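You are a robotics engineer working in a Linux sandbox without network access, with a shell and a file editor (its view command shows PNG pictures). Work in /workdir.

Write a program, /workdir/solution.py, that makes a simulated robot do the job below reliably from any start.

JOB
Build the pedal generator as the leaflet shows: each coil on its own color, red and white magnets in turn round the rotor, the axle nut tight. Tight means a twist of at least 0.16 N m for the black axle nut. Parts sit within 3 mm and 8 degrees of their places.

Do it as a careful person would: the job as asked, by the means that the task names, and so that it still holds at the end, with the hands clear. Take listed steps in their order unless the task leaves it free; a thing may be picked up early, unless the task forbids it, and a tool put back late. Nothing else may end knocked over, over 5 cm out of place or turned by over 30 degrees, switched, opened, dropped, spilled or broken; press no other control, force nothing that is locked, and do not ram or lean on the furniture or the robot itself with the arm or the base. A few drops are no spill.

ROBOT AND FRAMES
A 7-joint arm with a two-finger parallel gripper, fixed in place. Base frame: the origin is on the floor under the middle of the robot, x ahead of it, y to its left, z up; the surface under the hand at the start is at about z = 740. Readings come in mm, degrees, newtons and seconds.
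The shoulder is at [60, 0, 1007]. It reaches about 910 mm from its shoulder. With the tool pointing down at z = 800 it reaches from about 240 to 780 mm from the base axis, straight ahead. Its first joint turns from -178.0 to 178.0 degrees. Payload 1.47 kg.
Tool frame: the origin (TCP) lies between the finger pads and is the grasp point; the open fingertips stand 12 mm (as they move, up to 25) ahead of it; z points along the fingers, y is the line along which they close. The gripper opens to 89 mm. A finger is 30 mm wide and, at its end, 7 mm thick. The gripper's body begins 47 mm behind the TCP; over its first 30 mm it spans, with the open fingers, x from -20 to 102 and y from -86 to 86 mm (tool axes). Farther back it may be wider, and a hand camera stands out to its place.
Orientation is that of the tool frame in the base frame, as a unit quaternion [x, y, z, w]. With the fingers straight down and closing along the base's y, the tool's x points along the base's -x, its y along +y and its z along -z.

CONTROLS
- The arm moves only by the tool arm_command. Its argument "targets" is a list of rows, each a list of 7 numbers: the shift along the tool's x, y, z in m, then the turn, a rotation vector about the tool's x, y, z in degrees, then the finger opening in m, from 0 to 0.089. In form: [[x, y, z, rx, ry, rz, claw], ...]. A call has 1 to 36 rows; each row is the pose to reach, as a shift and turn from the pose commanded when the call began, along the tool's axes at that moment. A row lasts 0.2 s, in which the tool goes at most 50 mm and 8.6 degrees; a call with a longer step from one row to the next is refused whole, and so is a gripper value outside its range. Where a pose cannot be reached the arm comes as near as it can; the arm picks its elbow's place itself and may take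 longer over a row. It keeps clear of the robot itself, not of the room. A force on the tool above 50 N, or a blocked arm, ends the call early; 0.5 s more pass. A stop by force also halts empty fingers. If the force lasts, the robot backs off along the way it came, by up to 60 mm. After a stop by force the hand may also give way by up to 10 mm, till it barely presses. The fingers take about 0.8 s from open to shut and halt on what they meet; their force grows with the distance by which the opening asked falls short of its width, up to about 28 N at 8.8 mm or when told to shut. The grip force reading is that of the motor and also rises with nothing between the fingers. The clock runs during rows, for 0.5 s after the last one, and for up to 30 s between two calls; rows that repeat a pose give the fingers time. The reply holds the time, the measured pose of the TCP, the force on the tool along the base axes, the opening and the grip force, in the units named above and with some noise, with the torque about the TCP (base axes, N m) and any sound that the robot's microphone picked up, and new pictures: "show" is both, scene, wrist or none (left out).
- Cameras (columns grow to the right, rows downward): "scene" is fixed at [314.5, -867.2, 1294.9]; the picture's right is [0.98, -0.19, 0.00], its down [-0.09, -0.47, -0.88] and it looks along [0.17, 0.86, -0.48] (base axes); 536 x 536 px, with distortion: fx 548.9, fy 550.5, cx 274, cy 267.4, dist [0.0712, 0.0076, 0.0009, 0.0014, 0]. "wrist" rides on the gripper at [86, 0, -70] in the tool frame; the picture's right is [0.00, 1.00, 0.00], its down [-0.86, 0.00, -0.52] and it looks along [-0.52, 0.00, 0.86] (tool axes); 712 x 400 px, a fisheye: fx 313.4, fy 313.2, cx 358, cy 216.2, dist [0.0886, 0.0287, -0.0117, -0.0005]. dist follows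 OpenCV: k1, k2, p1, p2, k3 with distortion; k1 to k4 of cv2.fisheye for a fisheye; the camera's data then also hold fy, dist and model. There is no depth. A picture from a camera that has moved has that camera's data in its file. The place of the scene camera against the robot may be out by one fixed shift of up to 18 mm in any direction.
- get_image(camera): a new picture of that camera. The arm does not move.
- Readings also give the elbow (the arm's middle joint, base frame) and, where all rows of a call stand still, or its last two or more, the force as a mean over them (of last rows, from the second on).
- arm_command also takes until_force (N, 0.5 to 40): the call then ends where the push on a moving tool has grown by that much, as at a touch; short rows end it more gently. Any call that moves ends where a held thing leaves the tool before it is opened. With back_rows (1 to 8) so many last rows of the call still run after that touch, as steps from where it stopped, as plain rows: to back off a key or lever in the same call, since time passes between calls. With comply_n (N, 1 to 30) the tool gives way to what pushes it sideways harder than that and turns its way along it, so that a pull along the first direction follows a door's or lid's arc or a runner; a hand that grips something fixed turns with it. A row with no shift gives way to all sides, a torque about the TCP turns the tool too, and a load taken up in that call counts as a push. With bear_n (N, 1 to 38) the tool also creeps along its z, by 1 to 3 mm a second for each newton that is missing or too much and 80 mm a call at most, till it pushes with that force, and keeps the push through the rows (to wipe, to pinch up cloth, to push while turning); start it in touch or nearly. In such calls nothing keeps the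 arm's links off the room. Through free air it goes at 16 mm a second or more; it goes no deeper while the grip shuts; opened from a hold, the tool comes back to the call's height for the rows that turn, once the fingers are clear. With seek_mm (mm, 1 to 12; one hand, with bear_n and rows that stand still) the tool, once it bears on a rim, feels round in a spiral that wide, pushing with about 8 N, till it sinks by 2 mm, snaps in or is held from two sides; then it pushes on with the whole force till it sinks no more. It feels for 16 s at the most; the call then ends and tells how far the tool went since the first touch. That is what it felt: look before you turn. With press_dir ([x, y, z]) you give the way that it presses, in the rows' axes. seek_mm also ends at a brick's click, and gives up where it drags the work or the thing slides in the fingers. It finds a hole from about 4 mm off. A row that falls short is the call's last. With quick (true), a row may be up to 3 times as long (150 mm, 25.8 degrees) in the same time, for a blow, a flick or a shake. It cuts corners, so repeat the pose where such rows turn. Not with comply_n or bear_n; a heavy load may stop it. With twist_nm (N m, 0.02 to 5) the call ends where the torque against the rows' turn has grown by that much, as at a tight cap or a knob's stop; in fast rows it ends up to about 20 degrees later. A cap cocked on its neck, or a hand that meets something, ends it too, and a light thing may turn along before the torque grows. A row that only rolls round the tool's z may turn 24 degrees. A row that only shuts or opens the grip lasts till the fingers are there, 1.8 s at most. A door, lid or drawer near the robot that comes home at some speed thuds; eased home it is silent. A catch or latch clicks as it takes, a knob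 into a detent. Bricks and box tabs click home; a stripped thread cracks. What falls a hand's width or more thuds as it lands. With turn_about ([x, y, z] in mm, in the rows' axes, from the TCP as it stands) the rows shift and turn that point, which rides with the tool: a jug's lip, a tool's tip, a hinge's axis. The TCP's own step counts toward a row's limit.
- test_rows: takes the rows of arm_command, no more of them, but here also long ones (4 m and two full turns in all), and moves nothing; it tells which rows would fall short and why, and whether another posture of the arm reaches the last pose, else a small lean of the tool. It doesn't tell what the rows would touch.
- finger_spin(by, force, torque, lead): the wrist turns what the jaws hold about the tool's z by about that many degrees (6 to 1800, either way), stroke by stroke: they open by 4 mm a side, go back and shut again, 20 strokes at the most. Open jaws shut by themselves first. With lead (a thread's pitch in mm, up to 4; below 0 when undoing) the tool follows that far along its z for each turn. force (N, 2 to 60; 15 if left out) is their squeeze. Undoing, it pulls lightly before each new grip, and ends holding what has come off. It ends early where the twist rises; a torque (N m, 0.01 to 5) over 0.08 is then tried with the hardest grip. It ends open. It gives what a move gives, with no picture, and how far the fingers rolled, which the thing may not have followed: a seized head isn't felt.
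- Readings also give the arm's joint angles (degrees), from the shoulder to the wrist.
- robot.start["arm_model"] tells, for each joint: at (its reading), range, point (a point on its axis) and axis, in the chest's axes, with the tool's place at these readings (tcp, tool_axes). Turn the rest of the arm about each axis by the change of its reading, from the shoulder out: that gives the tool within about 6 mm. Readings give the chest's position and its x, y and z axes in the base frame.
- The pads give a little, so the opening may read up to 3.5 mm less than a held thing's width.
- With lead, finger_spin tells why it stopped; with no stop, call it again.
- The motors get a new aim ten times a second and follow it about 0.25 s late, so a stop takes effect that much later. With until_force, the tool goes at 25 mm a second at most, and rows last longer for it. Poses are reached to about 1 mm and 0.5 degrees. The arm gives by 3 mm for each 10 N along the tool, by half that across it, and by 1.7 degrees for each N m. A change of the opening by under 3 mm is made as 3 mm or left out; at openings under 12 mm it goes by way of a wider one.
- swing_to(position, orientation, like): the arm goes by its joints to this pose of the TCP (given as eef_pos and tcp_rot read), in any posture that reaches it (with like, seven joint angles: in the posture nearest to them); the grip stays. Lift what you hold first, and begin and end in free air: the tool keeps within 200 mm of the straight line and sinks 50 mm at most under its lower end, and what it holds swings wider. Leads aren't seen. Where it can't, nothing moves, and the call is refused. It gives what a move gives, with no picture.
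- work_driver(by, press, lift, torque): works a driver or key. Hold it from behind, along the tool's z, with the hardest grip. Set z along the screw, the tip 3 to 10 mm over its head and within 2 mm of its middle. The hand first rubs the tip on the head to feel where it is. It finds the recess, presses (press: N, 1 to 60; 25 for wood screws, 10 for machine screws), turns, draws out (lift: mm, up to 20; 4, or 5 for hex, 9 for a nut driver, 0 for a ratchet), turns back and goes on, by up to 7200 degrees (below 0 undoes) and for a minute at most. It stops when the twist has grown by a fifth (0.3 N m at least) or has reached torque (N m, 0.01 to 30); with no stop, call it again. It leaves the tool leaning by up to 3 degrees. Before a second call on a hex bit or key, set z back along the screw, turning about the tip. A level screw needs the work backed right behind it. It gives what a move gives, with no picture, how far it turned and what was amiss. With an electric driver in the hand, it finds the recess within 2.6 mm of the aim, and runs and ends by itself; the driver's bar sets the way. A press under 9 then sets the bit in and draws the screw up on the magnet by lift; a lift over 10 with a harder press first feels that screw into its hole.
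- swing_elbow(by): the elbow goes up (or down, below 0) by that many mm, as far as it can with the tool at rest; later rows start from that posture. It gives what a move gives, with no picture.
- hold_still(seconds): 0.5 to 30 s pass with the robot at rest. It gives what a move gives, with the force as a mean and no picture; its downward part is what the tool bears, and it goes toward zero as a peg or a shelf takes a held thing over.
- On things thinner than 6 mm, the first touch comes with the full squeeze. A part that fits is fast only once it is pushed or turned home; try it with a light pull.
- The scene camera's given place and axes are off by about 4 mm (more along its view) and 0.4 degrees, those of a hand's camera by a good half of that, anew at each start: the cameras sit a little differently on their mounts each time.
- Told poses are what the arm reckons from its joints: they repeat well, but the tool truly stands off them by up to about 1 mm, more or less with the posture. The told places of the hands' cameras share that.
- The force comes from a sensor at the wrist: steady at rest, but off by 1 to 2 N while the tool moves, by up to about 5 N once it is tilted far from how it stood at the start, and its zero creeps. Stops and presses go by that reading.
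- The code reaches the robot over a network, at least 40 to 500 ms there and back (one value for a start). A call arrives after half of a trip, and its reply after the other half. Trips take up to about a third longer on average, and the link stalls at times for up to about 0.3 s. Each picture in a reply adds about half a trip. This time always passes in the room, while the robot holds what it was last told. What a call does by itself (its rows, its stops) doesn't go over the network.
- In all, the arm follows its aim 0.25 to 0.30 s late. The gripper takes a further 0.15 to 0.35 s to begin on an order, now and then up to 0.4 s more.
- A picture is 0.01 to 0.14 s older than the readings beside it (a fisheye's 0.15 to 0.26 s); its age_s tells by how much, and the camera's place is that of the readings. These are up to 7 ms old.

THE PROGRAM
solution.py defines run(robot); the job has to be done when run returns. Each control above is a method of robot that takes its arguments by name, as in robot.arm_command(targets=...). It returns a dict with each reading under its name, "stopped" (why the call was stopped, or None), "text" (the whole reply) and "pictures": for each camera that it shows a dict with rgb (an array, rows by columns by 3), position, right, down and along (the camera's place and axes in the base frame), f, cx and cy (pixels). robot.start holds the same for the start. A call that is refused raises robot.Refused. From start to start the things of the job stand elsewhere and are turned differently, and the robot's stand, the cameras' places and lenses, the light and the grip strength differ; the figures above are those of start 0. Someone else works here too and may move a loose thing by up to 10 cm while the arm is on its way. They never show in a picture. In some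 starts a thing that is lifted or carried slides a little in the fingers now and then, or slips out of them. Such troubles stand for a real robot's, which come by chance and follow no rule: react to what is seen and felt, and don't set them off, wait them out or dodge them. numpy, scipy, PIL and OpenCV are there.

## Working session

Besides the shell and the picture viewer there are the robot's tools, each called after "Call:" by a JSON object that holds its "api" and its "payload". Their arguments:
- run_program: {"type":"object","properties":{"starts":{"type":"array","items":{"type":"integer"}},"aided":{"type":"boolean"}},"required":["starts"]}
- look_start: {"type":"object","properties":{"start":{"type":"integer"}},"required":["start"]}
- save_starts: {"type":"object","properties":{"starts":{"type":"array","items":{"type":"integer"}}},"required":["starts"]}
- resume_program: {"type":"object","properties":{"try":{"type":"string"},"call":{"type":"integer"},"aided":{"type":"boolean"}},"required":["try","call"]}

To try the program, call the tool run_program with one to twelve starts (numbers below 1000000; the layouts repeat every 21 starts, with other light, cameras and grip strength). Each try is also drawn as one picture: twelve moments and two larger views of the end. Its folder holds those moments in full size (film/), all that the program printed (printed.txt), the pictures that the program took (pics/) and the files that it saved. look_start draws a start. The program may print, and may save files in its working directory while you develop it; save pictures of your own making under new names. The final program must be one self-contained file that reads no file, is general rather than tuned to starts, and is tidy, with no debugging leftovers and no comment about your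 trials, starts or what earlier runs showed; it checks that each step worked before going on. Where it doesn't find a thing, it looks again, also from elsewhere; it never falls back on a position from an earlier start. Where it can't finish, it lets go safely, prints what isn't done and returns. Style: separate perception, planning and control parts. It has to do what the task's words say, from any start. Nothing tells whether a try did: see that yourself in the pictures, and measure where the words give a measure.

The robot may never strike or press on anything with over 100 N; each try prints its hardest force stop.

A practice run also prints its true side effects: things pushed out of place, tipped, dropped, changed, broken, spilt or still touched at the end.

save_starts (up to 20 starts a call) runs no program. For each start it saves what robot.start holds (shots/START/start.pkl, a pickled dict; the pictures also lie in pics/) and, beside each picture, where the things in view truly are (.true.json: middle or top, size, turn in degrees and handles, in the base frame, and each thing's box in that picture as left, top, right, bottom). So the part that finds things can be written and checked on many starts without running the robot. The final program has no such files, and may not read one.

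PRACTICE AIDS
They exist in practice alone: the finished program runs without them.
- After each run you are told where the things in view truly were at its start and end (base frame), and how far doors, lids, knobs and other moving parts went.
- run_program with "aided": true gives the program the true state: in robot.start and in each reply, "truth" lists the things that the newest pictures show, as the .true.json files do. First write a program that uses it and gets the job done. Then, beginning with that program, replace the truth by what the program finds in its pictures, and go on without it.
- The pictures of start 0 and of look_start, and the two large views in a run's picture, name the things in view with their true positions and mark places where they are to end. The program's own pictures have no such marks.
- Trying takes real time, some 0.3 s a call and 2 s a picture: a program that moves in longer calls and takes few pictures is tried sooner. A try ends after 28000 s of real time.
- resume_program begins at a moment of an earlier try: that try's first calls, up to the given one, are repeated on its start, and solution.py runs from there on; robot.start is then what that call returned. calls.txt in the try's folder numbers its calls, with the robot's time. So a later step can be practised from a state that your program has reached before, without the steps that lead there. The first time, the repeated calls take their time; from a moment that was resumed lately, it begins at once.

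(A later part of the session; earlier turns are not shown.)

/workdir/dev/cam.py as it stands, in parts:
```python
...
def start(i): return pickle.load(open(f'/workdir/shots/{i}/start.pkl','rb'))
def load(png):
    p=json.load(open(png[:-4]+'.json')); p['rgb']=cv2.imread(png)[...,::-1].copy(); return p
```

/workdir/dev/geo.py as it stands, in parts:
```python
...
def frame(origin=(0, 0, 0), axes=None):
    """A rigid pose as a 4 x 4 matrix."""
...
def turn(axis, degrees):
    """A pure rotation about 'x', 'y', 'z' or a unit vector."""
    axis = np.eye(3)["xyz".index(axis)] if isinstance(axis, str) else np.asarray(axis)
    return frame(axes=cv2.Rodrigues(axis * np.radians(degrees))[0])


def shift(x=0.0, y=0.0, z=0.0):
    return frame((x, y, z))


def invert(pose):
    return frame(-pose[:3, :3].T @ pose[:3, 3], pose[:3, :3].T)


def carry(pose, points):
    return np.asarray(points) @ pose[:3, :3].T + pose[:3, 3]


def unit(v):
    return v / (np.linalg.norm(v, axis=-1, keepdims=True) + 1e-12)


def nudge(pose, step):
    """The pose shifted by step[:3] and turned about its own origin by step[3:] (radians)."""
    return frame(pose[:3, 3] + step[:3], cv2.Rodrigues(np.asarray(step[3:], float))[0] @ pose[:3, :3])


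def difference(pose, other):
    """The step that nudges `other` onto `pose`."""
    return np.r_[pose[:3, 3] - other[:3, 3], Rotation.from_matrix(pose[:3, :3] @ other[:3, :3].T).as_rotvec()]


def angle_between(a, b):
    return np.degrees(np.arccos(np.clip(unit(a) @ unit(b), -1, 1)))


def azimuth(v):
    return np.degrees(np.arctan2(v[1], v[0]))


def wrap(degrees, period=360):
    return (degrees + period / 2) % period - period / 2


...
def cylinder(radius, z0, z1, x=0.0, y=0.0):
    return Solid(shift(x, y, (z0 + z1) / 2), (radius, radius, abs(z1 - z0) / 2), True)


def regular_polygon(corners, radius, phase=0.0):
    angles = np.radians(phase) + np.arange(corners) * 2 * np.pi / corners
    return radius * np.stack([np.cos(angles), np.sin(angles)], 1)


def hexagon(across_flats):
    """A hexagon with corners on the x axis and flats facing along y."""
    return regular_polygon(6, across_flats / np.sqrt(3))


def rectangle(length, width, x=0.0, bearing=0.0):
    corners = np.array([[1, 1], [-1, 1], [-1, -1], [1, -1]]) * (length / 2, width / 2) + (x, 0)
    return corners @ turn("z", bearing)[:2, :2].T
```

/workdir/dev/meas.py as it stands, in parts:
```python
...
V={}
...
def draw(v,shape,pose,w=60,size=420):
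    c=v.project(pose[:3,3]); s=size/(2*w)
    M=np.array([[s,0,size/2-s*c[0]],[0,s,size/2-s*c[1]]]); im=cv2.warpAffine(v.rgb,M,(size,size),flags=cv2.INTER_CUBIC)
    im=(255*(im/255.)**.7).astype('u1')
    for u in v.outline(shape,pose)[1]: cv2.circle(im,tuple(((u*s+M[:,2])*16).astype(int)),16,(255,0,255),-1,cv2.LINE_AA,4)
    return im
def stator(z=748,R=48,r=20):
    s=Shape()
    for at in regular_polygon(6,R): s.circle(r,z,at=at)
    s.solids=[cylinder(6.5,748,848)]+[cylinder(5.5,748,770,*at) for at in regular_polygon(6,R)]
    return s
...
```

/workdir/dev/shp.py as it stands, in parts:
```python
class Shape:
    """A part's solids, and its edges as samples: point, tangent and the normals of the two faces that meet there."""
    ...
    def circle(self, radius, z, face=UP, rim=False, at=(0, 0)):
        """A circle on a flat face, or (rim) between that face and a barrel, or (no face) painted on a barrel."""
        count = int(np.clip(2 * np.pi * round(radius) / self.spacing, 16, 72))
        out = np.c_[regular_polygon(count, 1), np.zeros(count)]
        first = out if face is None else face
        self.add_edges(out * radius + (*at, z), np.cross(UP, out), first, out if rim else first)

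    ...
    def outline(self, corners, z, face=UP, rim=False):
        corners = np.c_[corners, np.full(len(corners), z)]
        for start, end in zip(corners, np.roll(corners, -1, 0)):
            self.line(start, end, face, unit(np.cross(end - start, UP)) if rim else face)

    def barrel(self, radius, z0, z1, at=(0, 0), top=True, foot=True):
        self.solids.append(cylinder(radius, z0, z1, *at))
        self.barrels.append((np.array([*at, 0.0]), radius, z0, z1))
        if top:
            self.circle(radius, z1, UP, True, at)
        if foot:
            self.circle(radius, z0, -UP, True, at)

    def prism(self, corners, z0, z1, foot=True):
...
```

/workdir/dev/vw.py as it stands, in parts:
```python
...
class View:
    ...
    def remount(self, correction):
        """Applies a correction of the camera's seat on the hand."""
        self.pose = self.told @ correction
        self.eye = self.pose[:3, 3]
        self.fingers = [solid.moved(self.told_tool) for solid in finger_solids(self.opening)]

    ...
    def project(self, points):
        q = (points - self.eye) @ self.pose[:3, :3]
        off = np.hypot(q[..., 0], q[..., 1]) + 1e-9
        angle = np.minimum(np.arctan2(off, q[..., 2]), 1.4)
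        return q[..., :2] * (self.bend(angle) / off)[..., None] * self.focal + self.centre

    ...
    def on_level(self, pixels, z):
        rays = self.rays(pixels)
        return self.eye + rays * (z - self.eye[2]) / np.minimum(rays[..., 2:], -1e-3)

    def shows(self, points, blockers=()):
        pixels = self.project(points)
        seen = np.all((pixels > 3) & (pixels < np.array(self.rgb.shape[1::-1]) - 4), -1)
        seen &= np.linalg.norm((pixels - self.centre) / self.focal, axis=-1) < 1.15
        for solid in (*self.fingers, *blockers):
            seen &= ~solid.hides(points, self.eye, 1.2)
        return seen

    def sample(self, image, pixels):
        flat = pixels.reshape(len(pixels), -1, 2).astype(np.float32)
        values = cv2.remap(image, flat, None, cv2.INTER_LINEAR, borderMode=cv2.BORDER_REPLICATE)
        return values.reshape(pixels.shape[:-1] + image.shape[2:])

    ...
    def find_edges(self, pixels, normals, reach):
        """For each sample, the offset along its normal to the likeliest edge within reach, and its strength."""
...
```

```bash
cd /workdir/dev; cat > meas2.py <<'E'
from meas import *
vs=[v for t in V for v in V[t] if t!='fing']+V['fing'][:1]
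pose=shift(549.4,-14.7)@turn('z',-89.7)
vs=[v for v in vs if len(v.outline(stator(753,47,20),pose)[0])>130]; print(len(vs))
f0=vs[0].focal.copy(); c0=vs[0].centre.copy(); l0=vs[0].lens.copy()
for mode in (0,1):
    def setx(x):
        for v in vs:
            v.remount(nudge(np.eye(4),np.r_[x[6:9],np.radians(x[9:12])])); v.focal=f0*(1+x[12]/100*mode); v.centre=c0+x[13:15]*mode; v.lens=l0+np.r_[x[15]/100*mode,0,0,0]
        return shift(x[0],x[1])@turn('z',x[2]),x[3],x[4],x[5]
    x=np.r_[549.4,-14.7,-89.7,753,47,20,np.zeros(10)]
    for reach in (4,3,2,1.5,1.5):
        pose,z,R,r=setx(x); M=[]
        for v in vs:
            P,px,n=v.outline(stator(z,R,r),pose); d,w=v.find_edges(px,n,reach)
            C=regular_polygon(6,1); C=C[np.argmax(P[:,:2]@C.T,1)]; M.append((v,C,(P[:,:2]-C*R)/r,px+n*d[:,None],n,w))
        def res(x):
            pose,z,R,r=setx(x)
            return np.concatenate([((v.project(carry(pose,np.c_[C*R+U*r,np.full(len(C),z)]))-t)*n).sum(1)*w for v,C,U,t,n,w in M]+[x[6:9]*.05,x[12:]*.01])
        o=least_squares(res,x,loss='cauchy',f_scale=reach/4); x=o.x
    print(x,np.median(np.abs(o.fun)))
    pose,z,R,r=setx(x)
    if mode==0:
      pickle.dump(x,open('cal0.pkl','wb'))
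      for v,C,U,t,n,w in M:
        o=least_squares(lambda y:((v.project(carry(pose,np.c_[C*R+U*r,np.full(len(C),z)])+[*y,0])-t)*n).sum(1)*w,np.zeros(2),loss='cauchy',f_scale=.4); print('  ',o.x,np.round(np.median(np.abs(o.fun)),2),v.project(pose[:3,3]+[0,0,750]).round(),round(np.linalg.norm(v.eye-[550,-15,750])))
E
python3 meas2.py
```

```text
24
[549.39 -14.65 -90.09 753.45  46.07  19.57   0.62   0.91  -2.41  -0.13  -0.09   0.28   0.     0.     0.     0.  ] 0.14611293294368954
   [-0.17  0.28] 0.07 [359. 213.] 242
   [0.06 0.12] 0.06 [357. 214.] 242
   [ 0.13 -0.07] 0.07 [357. 215.] 243
   [ 0.06 -0.14] 0.06 [356. 208.] 271
   [-0.14 -0.14] 0.07 [358. 208.] 271
   [-0.22 -0.19] 0.07 [357. 208.] 270
   [-0.02 -0.32] 0.07 [357. 207.] 309
   [ 0.39 -0.17] 0.07 [358. 219.] 271
   [ 0.49 -0.45] 0.13 [144. 320.] 396
   [-2.52 -1.27] 0.14 [583. 331.] 441
   [ 0.07 -0.34] 0.1 [103. 318.] 423
   [-0.26  0.59] 0.09 [ 10. 166.] 384
   [ 0.34 -0.13] 0.12 [ 67. 277.] 321
   [-0.11  0.17] 0.08 [590. 266.] 259
   [-0.02  0.26] 0.09 [632. 138.] 229
   [0.   0.09] 0.08 [558. 151.] 198
   [ 0.14 -0.04] 0.11 [345. 355.] 242
   [-0.37  0.49] 0.11 [265. 297.] 270
   [-0.01 -0.11] 0.08 [213. 140.] 239
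   [-0.15 -0.01] 0.11 [145. 178.] 204
   [-0.09 -0.  ] 0.08 [394. 355.] 249
   [-0.54 -0.28] 0.07 [470. 289.] 270
   [ 0.06 -0.02] 0.1 [527.  92.] 205
   [0.58 0.11] 0.08 [669. 198.] 580
[549.38 -14.65 -90.09 753.41  46.06  19.57   0.52   0.99  -2.57  -0.24  -0.13   0.28   0.14  -0.34   0.73  -0.14] 0.13693385671760516
```

```bash
cd /workdir/dev; cat > meas3.py <<'E'
from meas import *
from scipy.spatial import cKDTree
x=pickle.load(open('cal0.pkl','rb'))
for t in V:
    for v in V[t]: v.remount(nudge(np.eye(4),np.r_[x[6:9],np.radians(x[9:12])]))
def pfit(vs,make,par,pose,free=(0,1,2,3,4,5),reaches=(8,6,4,3,2,1.5,1.5)):
    par=np.array(par,float); free=list(free)
    def un(y):
        s=np.zeros(6); s[free]=y[:len(free)]; s[3:]/=30; return make(*(par+y[len(free):])),nudge(pose,s)
    y=np.zeros(len(free)+len(par))
    for reach in reaches:
        sh,po=un(y); M=[]
        for v in vs:
            P,px,n=v.outline(sh,po); d,w=v.find_edges(px,n,reach); M.append((v,px,px+n*d[:,None],w))
        def res(y):
            sh,po=un(y); out=[]
            for v,px0,t,w in M:
                P,px,n=v.outline(sh,po); i=cKDTree(px).query(px0)[1]; out.append(((px[i]-t)*n[i]).sum(1)*w)
            return np.concatenate(out+[y*.05])
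        for it in range(3):
            r=res(y); J=np.stack([np.clip((res(y+e*.002)-r)/.002,-6,6) for e in np.eye(len(y))],1); W=1/(1+(r/(reach/3))**2)
            y=y-np.linalg.solve(J.T@(J*W[:,None]),J.T@(W*r))
    sh,po=un(y); print(make.__name__,par+y[len(free):],'pos',po[:3,3],'ax',po[:3,2],'yaw %.1f'%azimuth(po[:3,0]),'res %.2f'%np.median(np.abs(r))); return sh,po
def coil(R,r,h):
    s=Shape(); s.barrel(R,-h,0); s.circle(r,0); return s
def coil2(R,r,h,a,b,c,d):
    s=coil(R,r,h)
    for z in (a,b,c,d): s.circle(R,-z,None)
    return s
def mag(a,b,h):
    s=Shape(); s.prism(rectangle(a,b),-h,0); return s
def pulley(R,af,h):
    s=Shape(); s.barrel(R,-h,0); s.outline(hexagon(af),0); return s
def cover(R,Rc,af,h):
    s=Shape(); s.barrel(R,-2,0,foot=False); s.barrel(Rc,0,h,foot=False); s.outline(hexagon(af),h); return s
def rotor(R,t,af,h,r,pr,pl,pw,ph):
    s=Shape(); s.barrel(R,-t,0); s.prism(hexagon(af),0,h,foot=False); s.solids.append(cylinder(af/2+1,0,h)); s.circle(r,h)
    for k in range(8): s.outline(rectangle(pl,pw,pr,45*k+ph),0)
    return s
def st2(z,a,r1,h1,r2,h2):
    s=Shape(); s.outline(rectangle(a,a),0)
    for at in regular_polygon(6,46): s.circle(19.6,0,at=at); s.circle(r1,h1,at=at)
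    s.circle(r2,h2); s.solids=[cylinder(6,0,85)]+[cylinder(4,0,h1-1,*at) for at in regular_polygon(6,46)]
    return s
if __name__=='__main__':
  rows=[]
  def go(tag,make,par,pose,w=50,**k):
    sh,po=pfit(V[tag],make,par,pose,**k); r=[draw(v,sh,po,w,330) for v in V[tag]][:4]; rows.append(np.hstack(r+[0*r[0]]*(4-len(r))))
  go('coil',coil2,[15,5.5,20,3,7,13,17],shift(379,216,760))
  go('mag',mag,[22,14,17],shift(297,-238,757)@turn('z',-7))
  go('sleeve',coil,[11,6.5,22],shift(699,185,769.5))
  go('bearing',coil,[13,6.5,9],shift(491,87,749))
  go('nut',coil,[14,4,13],shift(493,-127,759)@turn('x',-22))
  cv2.imwrite('/tmp/a.png',np.vstack(rows)[...,::-1]); rows=[]
  v=V['pulley'][0]; c=v.project(np.array([655,-155,758.])); f=lambda u,w_,z:v.on_level(c+(np.array(u)-200)*2*w_/400,z)
  a,b=f((45,175),75,764),f((240,198),75,764); print(a,b); go('pulley',pulley,[25,30,16],frame((a+b)/2)@turn('z',azimuth(a-b)),75)
  v=V['cover'][0]; c=v.project(np.array([670,-361,760.]))
  a,b=f((110,197),130,764),f((216,205),130,764); print(a,b); go('cover',cover,[57,25,31,13],frame((a+b)/2-[0,0,13])@turn('z',azimuth(a-b)),130)
  v=V['rotor'][0]; c=v.project(np.array([622,301,770.]))
  a,b=f((143,190),130,799),f((252,200),130,799); print(a,b,azimuth(a-b)); go('rotor',rotor,[62,10,30,41,6.5,46,23,15,-14],shift(622,301,758)@turn('z',azimuth(a-b)),130)
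  cv2.imwrite('/tmp/b.png',np.vstack(rows)[...,::-1])
E
python3 meas3.py
```

```text
coil2 [14.77  5.5  19.41 -0.01  4.78 11.9  19.47] pos [378.68 216.14 759.9 ] ax [ 0.01 -0.01  1.  ] yaw -16.4 res 0.24
mag [21.5  13.55 16.99] pos [ 295.94 -237.55  756.75] ax [-0.02  0.    1.  ] yaw -6.9 res 0.17
coil [10.69  5.68 21.96] pos [698.89 185.56 769.92] ax [0.   0.01 1.  ] yaw 27.1 res 0.26
coil [13.89  4.23  9.62] pos [492.09  86.99 749.85] ax [0.23 0.16 0.96] yaw 0.3 res 0.11
coil [14.85  4.14 10.6 ] pos [ 496.41 -125.08  756.78] ax [-0.03  0.51  0.86] yaw -1.0 res 0.18
[ 684.46 -157.03  764.  ] [ 647.55 -156.01  764.  ]
pulley [26.81 32.56 15.75] pos [ 665.43 -154.92  763.93] ax [-0.01 -0.01  1.  ] yaw -2.5 res 0.37
[ 700.94 -368.24  764.  ] [ 664.83 -358.23  764.  ]
cover [58.25 24.39 32.84 12.84] pos [ 682.8  -361.72  749.88] ax [0. 0. 1.] yaw -17.0 res 0.12
[602.44 302.06 799.  ] [639.58 303.71 799.  ] -177.45229653764716
rotor [61.83 10.97 32.29 40.8   5.97 47.87 27.53 21.86 -9.45] pos [621.66 301.24 758.73] ax [-0.  0.  1.] yaw -177.9 res 0.18
```

View /tmp/a.png

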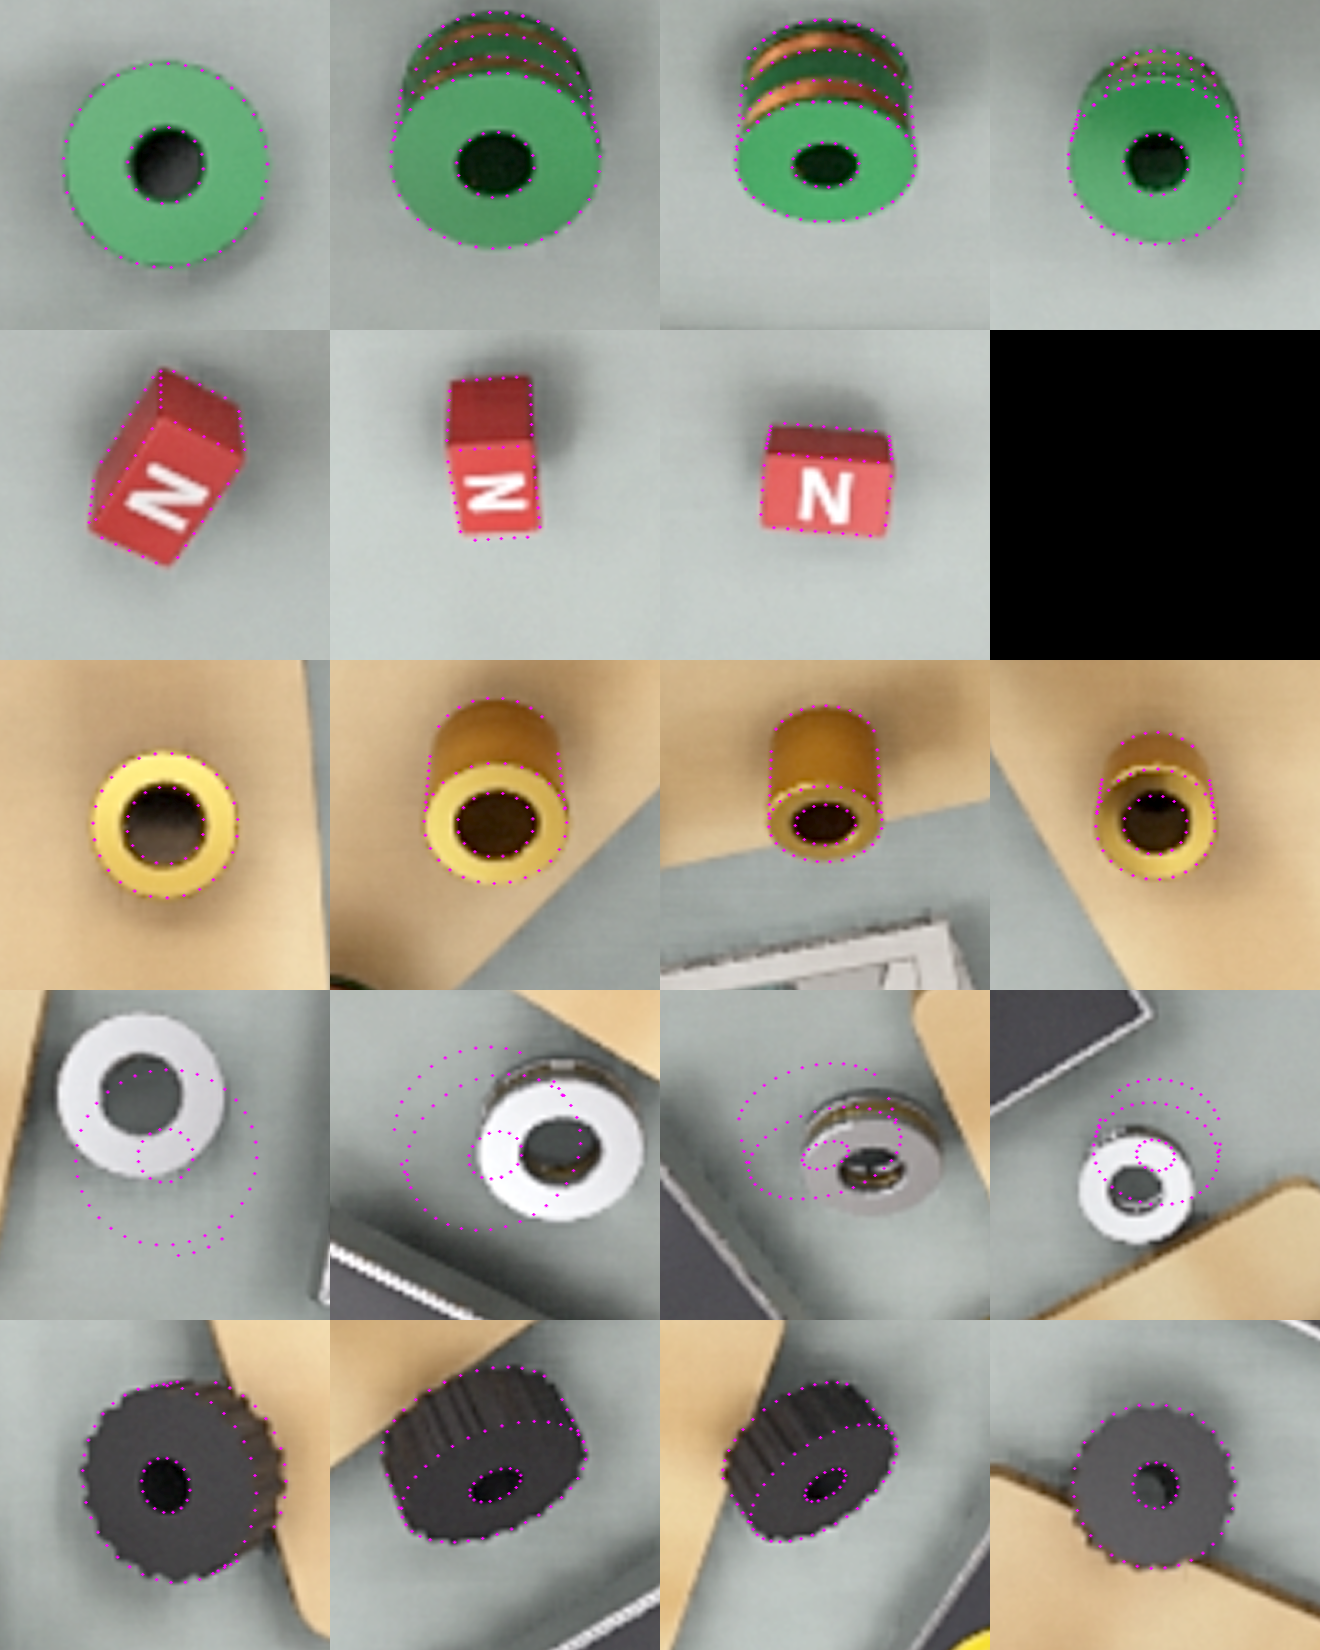

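View /tmp/b.png

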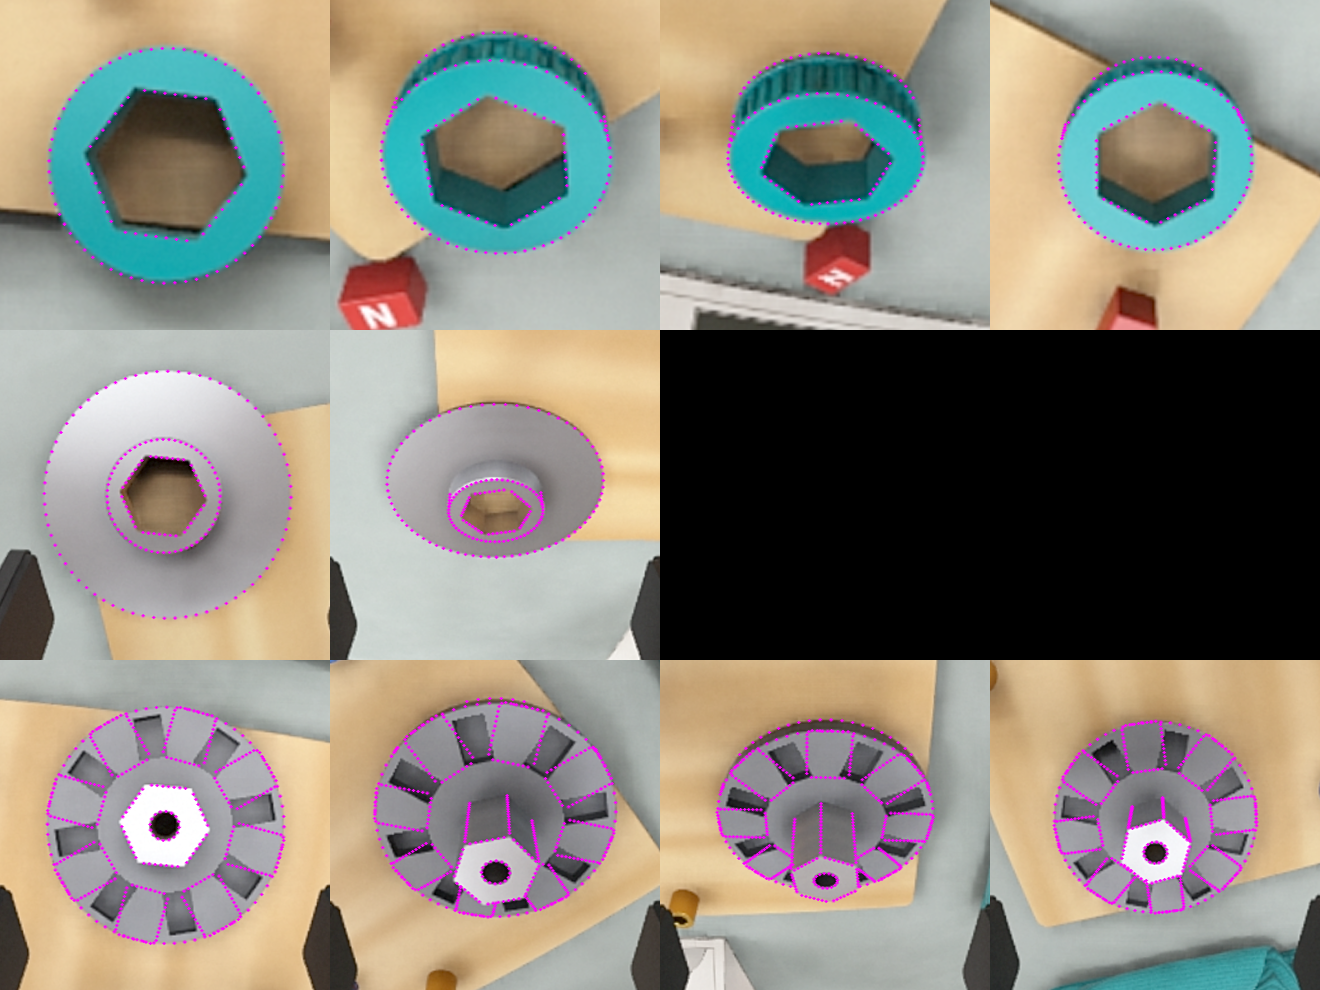

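```bash
cd /workdir/dev; cat > meas4.py <<'E'
from meas3 import *
rows=[]
def go(tag,make,par,pose,w=50,**k):
    sh,po=pfit(V[tag],make,par,pose,**k); r=[draw(v,sh,po,w,330) for v in V[tag]][:4]; rows.append(np.hstack(r+[0*r[0]]*(4-len(r))))
R=(3,2,1.5,1.5,1)
v=V['bearing'][0]; c=v.project(np.array([493,89,745.])); p=v.on_level(c+(np.array([182,126])-200)/4,749)
go('bearing',coil,[13,6.5,9],frame(p))
go('rotor',rotor,[62,11,32,41,6,46,23,15,0],shift(621.7,301.2,758.7)@turn('z',-118),130,reaches=R)
go('sleeve',coil,[11,6.5,22],shift(698.9,185.5,770),reaches=R)
go('pulley',pulley,[27,33,16],shift(665.4,-155,764)@turn('z',-2.5),75,reaches=R)
go('stator',st2,[0,148,3.6,22,3,95],shift(549.4,-14.65,753.45)@turn('z',-90.1),130,reaches=R,free=(0,1,2,5))
def rect(v,at,zr,w=14,s=9):
    d=unit(np.cross(UP,v.eye-[*at,0])); u,z=np.meshgrid(np.arange(-w,w,1/s),np.arange(zr[1],zr[0],-1/s))
    im=v.sample(v.rgb,v.project(u[...,None]*d+z[...,None]*UP+[*at,0])); im=(255*(im/255.)**.7).astype('u1')
    for g in range(-10,11,5): im[::3,int((g+w)*s)]=[255,0,0]
    for g in range(zr[0]+5,zr[1],5): y=int((zr[1]-g)*s); im[y,::3]=[255,0,0]; cv2.putText(im,str(g),(2,y-2),0,.35,(0,0,255))
    return im
al=[v for t in V for v in V[t]]
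def best(at,z,n):
    p=np.array([*at,z]); c=[v for v in al if v.shows(p[None]+[[0,0,0],[0,0,-15]]).all()]
    return sorted(c,key=lambda v:-np.hypot(*(v.eye-p)[:2])/np.linalg.norm(v.eye-p)**2)[:n]
A=np.hstack([rect(v,(549.4,-14.65),(805,855)) for v in best((549.4,-14.65),848,6)])
B=np.hstack([rect(v,(549.4,31.35),(745,785)) for v in best((549.4,31.35),770,3)]+[rect(v,(549.4,-60.65),(745,785)) for v in best((549.4,-60.65),770,3)])
cv2.imwrite('/tmp/b.png',np.vstack([A,B])[...,::-1]);cv2.imwrite('/tmp/a.png',np.vstack([rows[1],rows[4]])[...,::-1])
E
python3 meas4.py
```

```text
coil [12.57  6.28  9.21] pos [500.58  92.42 748.61] ax [-0.02 -0.01  1.  ] yaw -21.2 res 0.23
rotor [61.75 11.44 32.29 40.48  5.97 46.   22.71 14.71  0.08] pos [621.59 301.35 759.11] ax [-0.  0.  1.] yaw -117.7 res 0.20
coil [10.66  6.15 21.95] pos [698.87 185.56 769.91] ax [0.   0.01 1.  ] yaw -1.3 res 0.29
pulley [26.83 32.59 15.74] pos [ 665.42 -154.91  763.93] ax [-0.01 -0.01  1.  ] yaw -2.4 res 0.36
st2 [  0.   145.39   3.82  18.73   2.91  94.2 ] pos [549.42 -14.71 753.41] ax [0. 0. 1.] yaw -90.1 res 0.17
```

View /tmp/a.png

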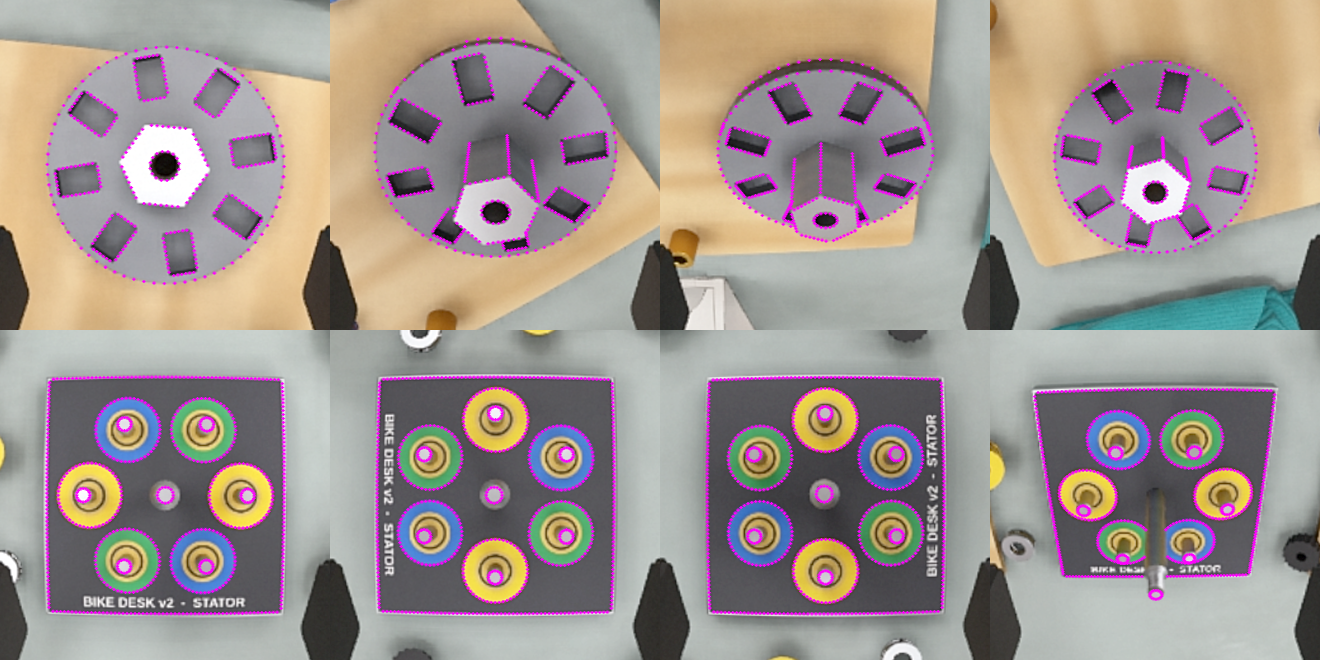

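View /tmp/b.png

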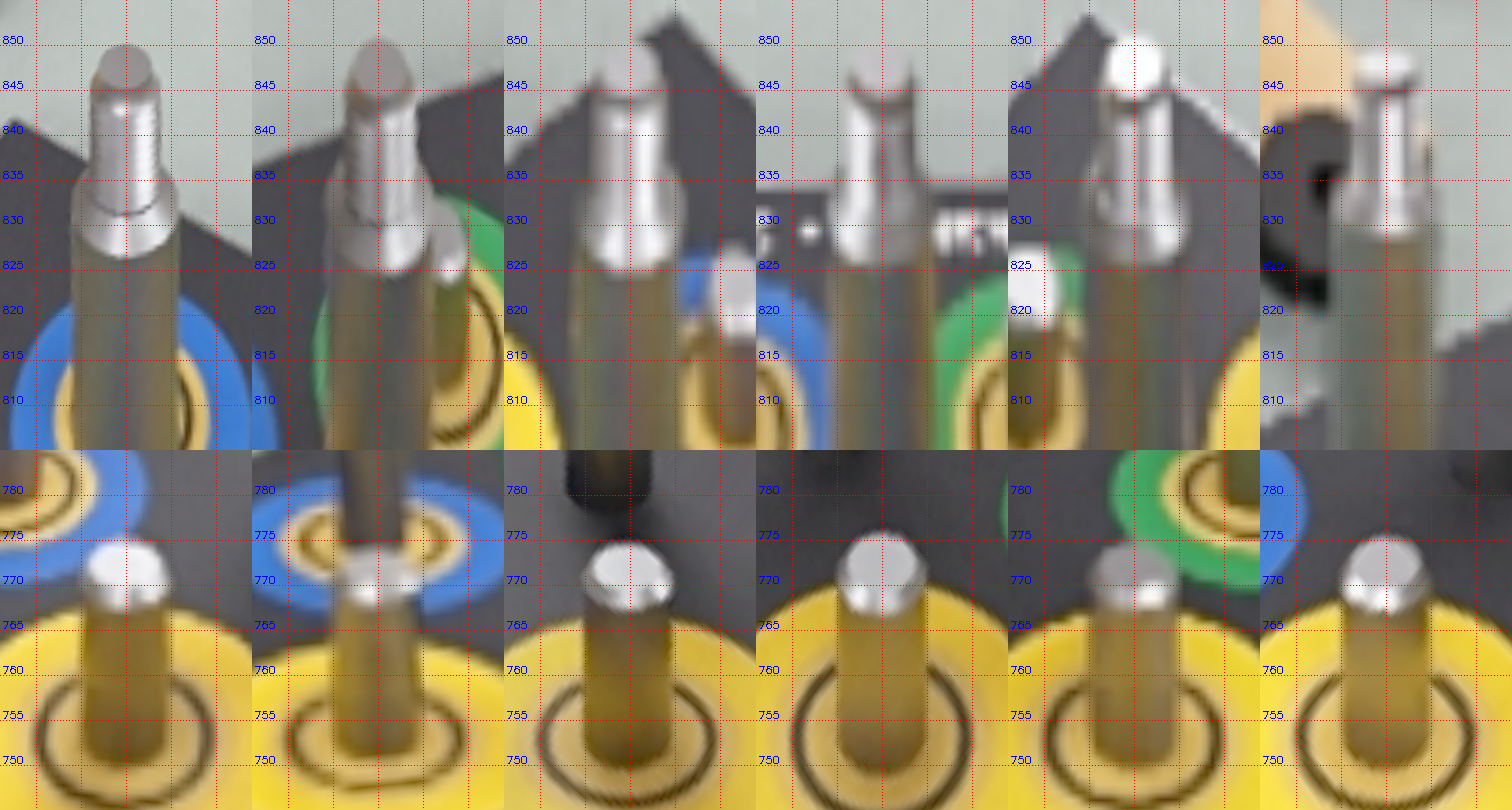

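```bash
cd /workdir/dev
cat > arm.py <<'E'
CAMERA_SEAT = np.array([86.0, 0.0, -70.5])
CAMERA_AXIS = np.array([-0.517, 0.0, 0.856])


def hand_axes(bearing, lean=0.0):
    """Fingers down, the camera on the side of this bearing; a positive lean tips the fingers that way."""
    return turn("z", bearing) @ turn("x", 180) @ turn("y", lean)


class Kinematics:
    """The arm's joints, to tell in advance which poses it reaches and in what posture."""

    def __init__(self, start):
        model, chest = start["arm_model"], np.array(start["chest position"], float)
        self.rest, self.limits = np.radians(model["at"]), np.radians(model["range"])
        self.points, self.axes = np.array(model["point"]) + chest, unit(np.array(model["axis"], float))
        self.tcp = np.array(model["tcp"]) + chest
        self.tool = Rotation.from_matrix(np.array(model["tool_axes"]).T).as_matrix()
        self.shoulder = self.points[0]

    def forward(self, joints):
        rotation, offset = np.tile(np.eye(3), (len(joints), 1, 1)), np.zeros((len(joints), 3))
        points, axes = [], []
        for point, axis, angle in zip(self.points, self.axes, (joints - self.rest).T):
            points.append(rotation @ point + offset)
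            axes.append(rotation @ axis)
            rotation = rotation @ Rotation.from_rotvec(np.outer(angle, axis)).as_matrix()
            offset = points[-1] - rotation @ point
        return rotation @ self.tcp + offset, rotation @ self.tool, np.stack(points, 1), np.stack(axes, 1)

    def solve(self, poses):
        """Elbow-up postures for the poses: joint angles (degrees), whether each is reached, and the joints' places."""
        poses = np.reshape(poses, (-1, 4, 4))
        goal, goal_axes = poses[:, :3, 3], poses[:, :3, :3]
        wrist = goal - 250 * goal_axes[:, :, 2] - self.shoulder
        joints = np.tile(np.radians([0.0, 10, 0, 90, 0, 80, 0]), (len(poses), 1))
        joints[:, 0] = np.arctan2(wrist[:, 1], wrist[:, 0])
        rest = self.forward(joints)[1].transpose(0, 2, 1) @ goal_axes
        joints[:, 6] = np.arctan2(rest[:, 1, 0] - rest[:, 0, 1], rest[:, 0, 0] + rest[:, 1, 1])
        low, high = (self.limits[:6] + np.radians([8, -8])).T
        low[3], high[3] = np.radians([30, 162])
        for _ in range(25):
            tcp, tool, points, axes = self.forward(joints)
            error = np.hstack([(goal - tcp) / 300, Rotation.from_matrix(goal_axes @ tool.transpose(0, 2, 1)).as_rotvec()])
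            jacobian = np.concatenate([np.cross(axes, tcp[:, None] - points) / 300, axes], 2)
            jacobian[:, 2] = 0
            step = (jacobian @ np.linalg.solve(jacobian.transpose(0, 2, 1) @ jacobian + 1e-3 * np.eye(6), error[..., None]))[..., 0]
            joints += step * np.minimum(1, 0.4 / (np.abs(step).max(1, keepdims=True) + 1e-9))
            joints[:, :6] = np.clip(joints[:, :6], low, high)
        return wrap(np.degrees(joints)), np.linalg.norm(error, axis=1) < 0.003, points


def swing_and_twist(start, end, near=0.0):
    """The turn between two poses as a tilt (rotation vector) and a roll about the tool's z (degrees, nearest to `near`)."""
    axis = np.cross(start[:3, 2], end[:3, 2])
    tilt = unit(axis) * np.radians(angle_between(start[:3, 2], end[:3, 2]))
    rest = (cv2.Rodrigues(tilt)[0] @ start[:3, :3]).T @ end[:3, :3]
    return tilt, near + wrap(azimuth(rest[:, 0]) - near)


def glide(start, end, stride=45.0, roll_near=0.0):
    """Poses on the straight way from start to end, each within one row's reach of the last."""
    tilt, roll = swing_and_twist(start, end, roll_near)
    way, lean = end[:3, 3] - start[:3, 3], np.degrees(np.linalg.norm(tilt))
    count = int(max(1, np.ceil(np.linalg.norm(way) / stride), np.ceil(lean / 7)))
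    room = np.sqrt((8.2 * count) ** 2 - lean ** 2)
    spins = int(np.ceil(max(abs(roll) - room, 0) / 23))
    apart = np.sign(roll) * min(abs(roll), 23 * spins)

    def at(share, rolled):
        return nudge(start, np.r_[way, tilt] * share) @ turn("z", (roll - apart) * share + rolled)

    half = count // 2
    return ([at(k / count, 0) for k in range(1, half + 1)]
            + [at(half / count, apart * k / spins) for k in range(1, spins + 1)]
            + [at(k / count, apart) for k in range(half + 1, count + 1)])
E
cat > e3.py <<'E'
import pickle,time
def run(robot):
    kin=Kinematics(robot.start); st={'r':robot.start}; log=[]
    def pose(): r=st['r']; return frame(r['eef_pos'],Rotation.from_quat(r['tcp_rot']).as_matrix())
    def go(T):
        q=kin.solve(T)[0][0]; j=st['r']['joint angles']; a=pose()
        near=q[6]-(kin.solve(a)[0][0][6] if 0 else j[6])-(q[0]-j[0]-j[2]*np.cos(np.radians(j[1])))
        P=glide(a,T,roll_near=near)+[T]*2; t=time.time()
        while P:
            a=pose(); rows=[]
            for p in P[:36]:
                d=invert(a)@p; rows.append([*map(float,d[:3,3]/1000),*map(float,Rotation.from_matrix(d[:3,:3]).as_rotvec(degrees=True)),.089])
            P=P[36:]; r=st['r']=robot.arm_command(targets=rows,show='none' if P else 'wrist')
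        print(len(rows),r['time_s'],'%.1f'%(time.time()-t),round(near),np.round(q),r['joint angles'],np.round(difference(pose(),T)*[1,1,1,57,57,57],1),r['stopped'])
        log.append((dict(r,pictures=None),r['pictures']['wrist']))
    S=np.array([t['centre'] for t in robot.start['truth'] if t['name']=='stator plate'][0]); S[2]=740
    az=azimuth(S-kin.shoulder); F=frame(S)@turn('z',az); side=-1 if robot.start['joint angles'][6]>0 else 1
    for u,v,h,b,l in [(-140,220,290,120,22),(90,320,290,70,22),(120,110,290,25,22),(120,-110,290,-25,22),(90,-320,290,-70,22),(-140,-220,290,-120,22),(-110,-70,250,-145,0)]:
        R=F@shift(u,v*side,h)@hand_axes(b*side,l)@frame(-CAMERA_SEAT)
        C=np.array([frame(-k*unit((R[:3,3]-kin.shoulder)*[1,1,0]))@R for k in range(0,260,20)]+[frame(k*unit((R[:3,3]-kin.shoulder)*[1,1,0]))@R for k in range(20,200,20)])
        ok=kin.solve(C)[1]; print('back',np.argmax(ok)); go(C[np.argmax(ok)])
    pickle.dump(log,open('log.pkl','wb'))
E
cat geo.py arm.py e3.py > ../solution.py; python3 - <<'E'
exec(open('/workdir/solution.py').read())
print(hand_axes(180).round(2)); print(hand_axes(0,30).round(2))
E
```

```text
[[-1.  0.  0.  0.]
 [ 0.  1.  0.  0.]
 [ 0.  0. -1.  0.]
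 [ 0.  0.  0.  1.]]
[[ 0.87  0.    0.5   0.  ]
 [ 0.   -1.   -0.    0.  ]
 [ 0.5   0.   -0.87  0.  ]
 [ 0.    0.    0.    1.  ]]
```

Call:
{"api": "run_program", "payload": {"starts": [12,7], "aided": true}}

```text
start 12: the program ran to its end; ended at 18 s after 7 calls; force stops 0; side effects: none; picture: runs/006_start12/film.png
truly, at the start (base frame, mm): stator plate middle [427.0, -533.0, 794.0], turned -134.0 degrees; yellow coil middle [507.0, -432.0, 755.0], turned 84.0 degrees; green coil middle [503.0, -356.0, 758.0], turned 69.0 degrees; blue coil middle [398.0, -325.0, 755.0], turned -28.0 degrees; yellow coil middle [511.0, -261.0, 758.0], turned 9.0 degrees; green coil middle [437.0, -273.0, 750.0], turned -24.0 degrees; blue coil middle [605.0, -192.0, 758.0], turned -134.0 degrees; brass axle sleeve middle [598.0, -534.0, 751.0], turned 7.0 degrees; magnet rotor middle [680.0, -357.0, 774.0], turned 48.0 degrees; north magnet middle [106.0, -756.0, 747.0], turned 114.0 degrees; south magnet middle [340.0, -624.0, 756.0], turned -43.0 degrees; north magnet middle [214.0, -709.0, 756.0], turned -162.0 degrees; south magnet middle [184.0, -669.0, 756.0], turned -45.0 degrees; north magnet middle [86.0, -682.0, 756.0], turned -20.0 degrees; south magnet middle [191.0, -559.0, 756.0], turned -158.0 degrees; north magnet middle [23.0, -529.0, 748.0], turned -11.0 degrees
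truly, at the end (base frame, mm): stator plate middle [427.0, -533.0, 794.0], turned -134.0 degrees; yellow coil middle [507.0, -432.0, 755.0], turned 84.0 degrees; green coil middle [503.0, -356.0, 758.0], turned 69.0 degrees; blue coil middle [398.0, -325.0, 755.0], turned -28.0 degrees; yellow coil middle [511.0, -261.0, 758.0], turned 9.0 degrees; green coil middle [437.0, -273.0, 750.0], turned -24.0 degrees; blue coil middle [605.0, -192.0, 758.0], turned -134.0 degrees; brass axle sleeve middle [598.0, -534.0, 751.0], turned 7.0 degrees; magnet rotor middle [680.0, -357.0, 774.0], turned 48.0 degrees; north magnet middle [106.0, -756.0, 747.0], turned 114.0 degrees; south magnet middle [340.0, -624.0, 756.0], turned -43.0 degrees; north magnet middle [214.0, -709.0, 756.0], turned -162.0 degrees; south magnet middle [184.0, -669.0, 756.0], turned -45.0 degrees; north magnet middle [86.0, -682.0, 756.0], turned -20.0 degrees; south magnet middle [191.0, -559.0, 756.0], turned -158.0 degrees; north magnet middle [23.0, -529.0, 748.0], turned -11.0 degrees
back 0
8 2.4 5.8 3 [-65.  25.   0.  91. -22.  74. 118.] [-74.1, 25.3, 10.8, 90.1, -25.9, 75.2, 120.6] [ 0.5  0.  -0.4  0.   0.  -0.1] None
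back 1
8 5.0 6.8 -54 [-71.  53.   0.  48. -19.  66.  60.] [-77.6, 53.7, 14.5, 48.3, -31.8, 68.4, 64.4] [-0.3  0.1  1.  -0.2 -0.3  0.2] None
back 0
7 7.5 6.8 -47 [-61.  38.   0.  76. -10.  45.  26.] [-79.6, 41.6, 28.2, 74.5, -33.8, 50.4, 37.5] [ 0.4  0.  -0.9  0.2  0.1 -0.1] None
back 0
7 10.0 6.2 -71 [-50.  38.   0.  76.  10.  45. -26.] [-80.0, 46.8, 45.2, 75.0, -31.7, 49.4, -4.1] [ 0.  -0.4  0.4 -0.1  0.1  0.2] None
back 1
7 12.5 5.8 -65 [-40.  53.   0.  48.  19.  66. -60.] [-61.4, 62.8, 54.1, 47.8, -31.9, 68.7, -42.1] [-0.1 -0.6 -0.6 -0.1  0.  -0.1] None
back 0
8 15.2 6.6 -67 [ -46.   25.    0.   91.   22.   74. -118.] [-97.3, 52.1, 76.0, 89.9, -28.7, 76.3, -85.3] [ 0.6  0.8  0.3  0.2  0.  -0.2] None
back 0
7 17.7 6.2 -55 [ -54.   29.    0.   85.   -0.   66. -143.] [-98.5, 50.8, 69.6, 82.3, -47.4, 79.2, -117.3] [ 0.3 -0.6  0.4  0.1 -0.2  0.1] None

start 7: the program ran to its end; ended at 18 s after 7 calls; force stops 0; side effects: none; picture: runs/006_start7/film.png
truly, at the start (base frame, mm): stator plate middle [583.0, -76.0, 794.0], turned 158.0 degrees; yellow coil middle [640.0, 64.0, 758.0], turned -97.0 degrees; green coil middle [610.0, 249.0, 758.0], turned 17.0 degrees; blue coil middle [529.0, 142.0, 758.0], turned 27.0 degrees; yellow coil middle [343.0, 99.0, 750.0], turned 128.0 degrees; green coil middle [418.0, 102.0, 750.0], turned 52.0 degrees; blue coil middle [504.0, 259.0, 758.0], turned -89.0 degrees; brass axle sleeve middle [485.0, 36.0, 751.0], turned 4.0 degrees; magnet rotor middle [714.0, 254.0, 774.0], turned -83.0 degrees; north magnet middle [622.0, -314.0, 756.0], turned -73.0 degrees; south magnet middle [602.0, -359.0, 756.0], turned -134.0 degrees; north magnet middle [553.0, -399.0, 756.0], turned -90.0 degrees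; south magnet middle [587.0, -411.0, 756.0], turned 150.0 degrees; north magnet middle [479.0, -403.0, 756.0], turned 123.0 degrees; south magnet middle [478.0, -248.0, 756.0], turned -176.0 degrees; north magnet middle [412.0, -284.0, 748.0], turned -59.0 degrees
truly, at the end (base frame, mm): stator plate middle [583.0, -76.0, 794.0], turned 158.0 degrees; yellow coil middle [640.0, 64.0, 758.0], turned -97.0 degrees; green coil middle [610.0, 249.0, 758.0], turned 17.0 degrees; blue coil middle [529.0, 142.0, 758.0], turned 27.0 degrees; yellow coil middle [343.0, 99.0, 750.0], turned 128.0 degrees; green coil middle [418.0, 102.0, 750.0], turned 52.0 degrees; blue coil middle [504.0, 259.0, 758.0], turned -89.0 degrees; brass axle sleeve middle [485.0, 36.0, 751.0], turned 4.0 degrees; magnet rotor middle [714.0, 254.0, 774.0], turned -83.0 degrees; north magnet middle [622.0, -314.0, 756.0], turned -73.0 degrees; south magnet middle [602.0, -359.0, 756.0], turned -134.0 degrees; north magnet middle [553.0, -399.0, 756.0], turned -90.0 degrees; south magnet middle [587.0, -411.0, 756.0], turned 150.0 degrees; north magnet middle [479.0, -403.0, 756.0], turned 123.0 degrees; south magnet middle [478.0, -248.0, 756.0], turned -176.0 degrees; north magnet middle [412.0, -284.0, 748.0], turned -59.0 degrees
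back 0
9 2.5 6.0 32 [-21.   3.   0. 120. -23.  65. 118.] [57.3, 51.3, -95.1, 119.3, 31.3, 69.4, 75.9] [-0.6 -0.5  0.5  0.2  0.1 -0.1] None
back 0
8 5.2 6.2 13 [-28.  28.   0.  90. -22.  50.  63.] [18.9, 48.0, -65.0, 88.7, 32.9, 53.0, 31.0] [ 0.4 -0.1  0.9 -0.3  0.1 -0. ] None
back 0
8 7.9 6.4 -13 [-15.  15.   0. 111. -12.  33.  27.] [39.1, 26.9, -59.4, 110.9, 27.8, 35.6, 0.1] [-0.3  0.5 -0.3  0.2 -0.3  0.2] None
back 0
7 10.4 6.8 -40 [ -1.  15.   0. 111.  12.  33. -27.] [35.1, 19.5, -39.7, 109.8, 31.6, 37.5, -39.7] [ 0.9  0.6 -0.2 -0.1  0.2 -0.1] None
back 0
8 13.0 7.0 -37 [ 11.  28.   0.  90.  22.  50. -63.] [31.2, 30.6, -25.5, 88.6, 37.2, 54.4, -70.9] [-0.4 -0.6  0.2 -0.2 -0.1 -0.1] None
back 0
8 15.7 6.8 -43 [   5.    3.    0.  120.   23.   66. -118.] [25.5, 3.2, -21.2, 120.1, 24.4, 65.9, -119.1] [-0.2 -0.4 -0.4 -0.   0.  -0.1] None
back 0
7 18.1 5.7 -13 [  -6.    7.    0.  117.    0.   56. -143.] [18.2, 7.4, -25.0, 117.0, 4.1, 56.4, -145.7] [ 0.7  0.5 -0.1  0.3  0.   0.2] None
```

```bash
cd /workdir/dev; python3 - <<'E'
import pickle,cv2,numpy as np
L=pickle.load(open('../runs/006_start7/log.pkl','rb'))
ims=[p['rgb'] for r,p in L]+[L[0][1]['rgb']*0]*2
cv2.imwrite('/tmp/a.png',np.vstack([np.hstack(ims[i:i+3]) for i in (0,3,6)])[...,::-1])
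print(L[0][0].keys(), len(L[2][0]['truth']), [t['name'] for t in L[4][0]['truth']])
E
```

```text
dict_keys(['stopped', 'text', 'time_s', 'eef_pos', 'tcp_rot', 'wrist_force', 'mean force', 'ft_torque', 'gripper_width', 'gripper_force', 'joint angles', 'elbow', "joints allow a turn about the tool's z of", 'chest position', 'chest axes', 'truth', 'pictures']) 16 ['stator plate', 'yellow coil', 'green coil', 'blue coil', 'yellow coil', 'green coil', 'blue coil', 'brass axle sleeve', 'magnet rotor', 'north magnet', 'south magnet', 'north magnet', 'south magnet', 'north magnet', 'south magnet', 'north magnet']
```

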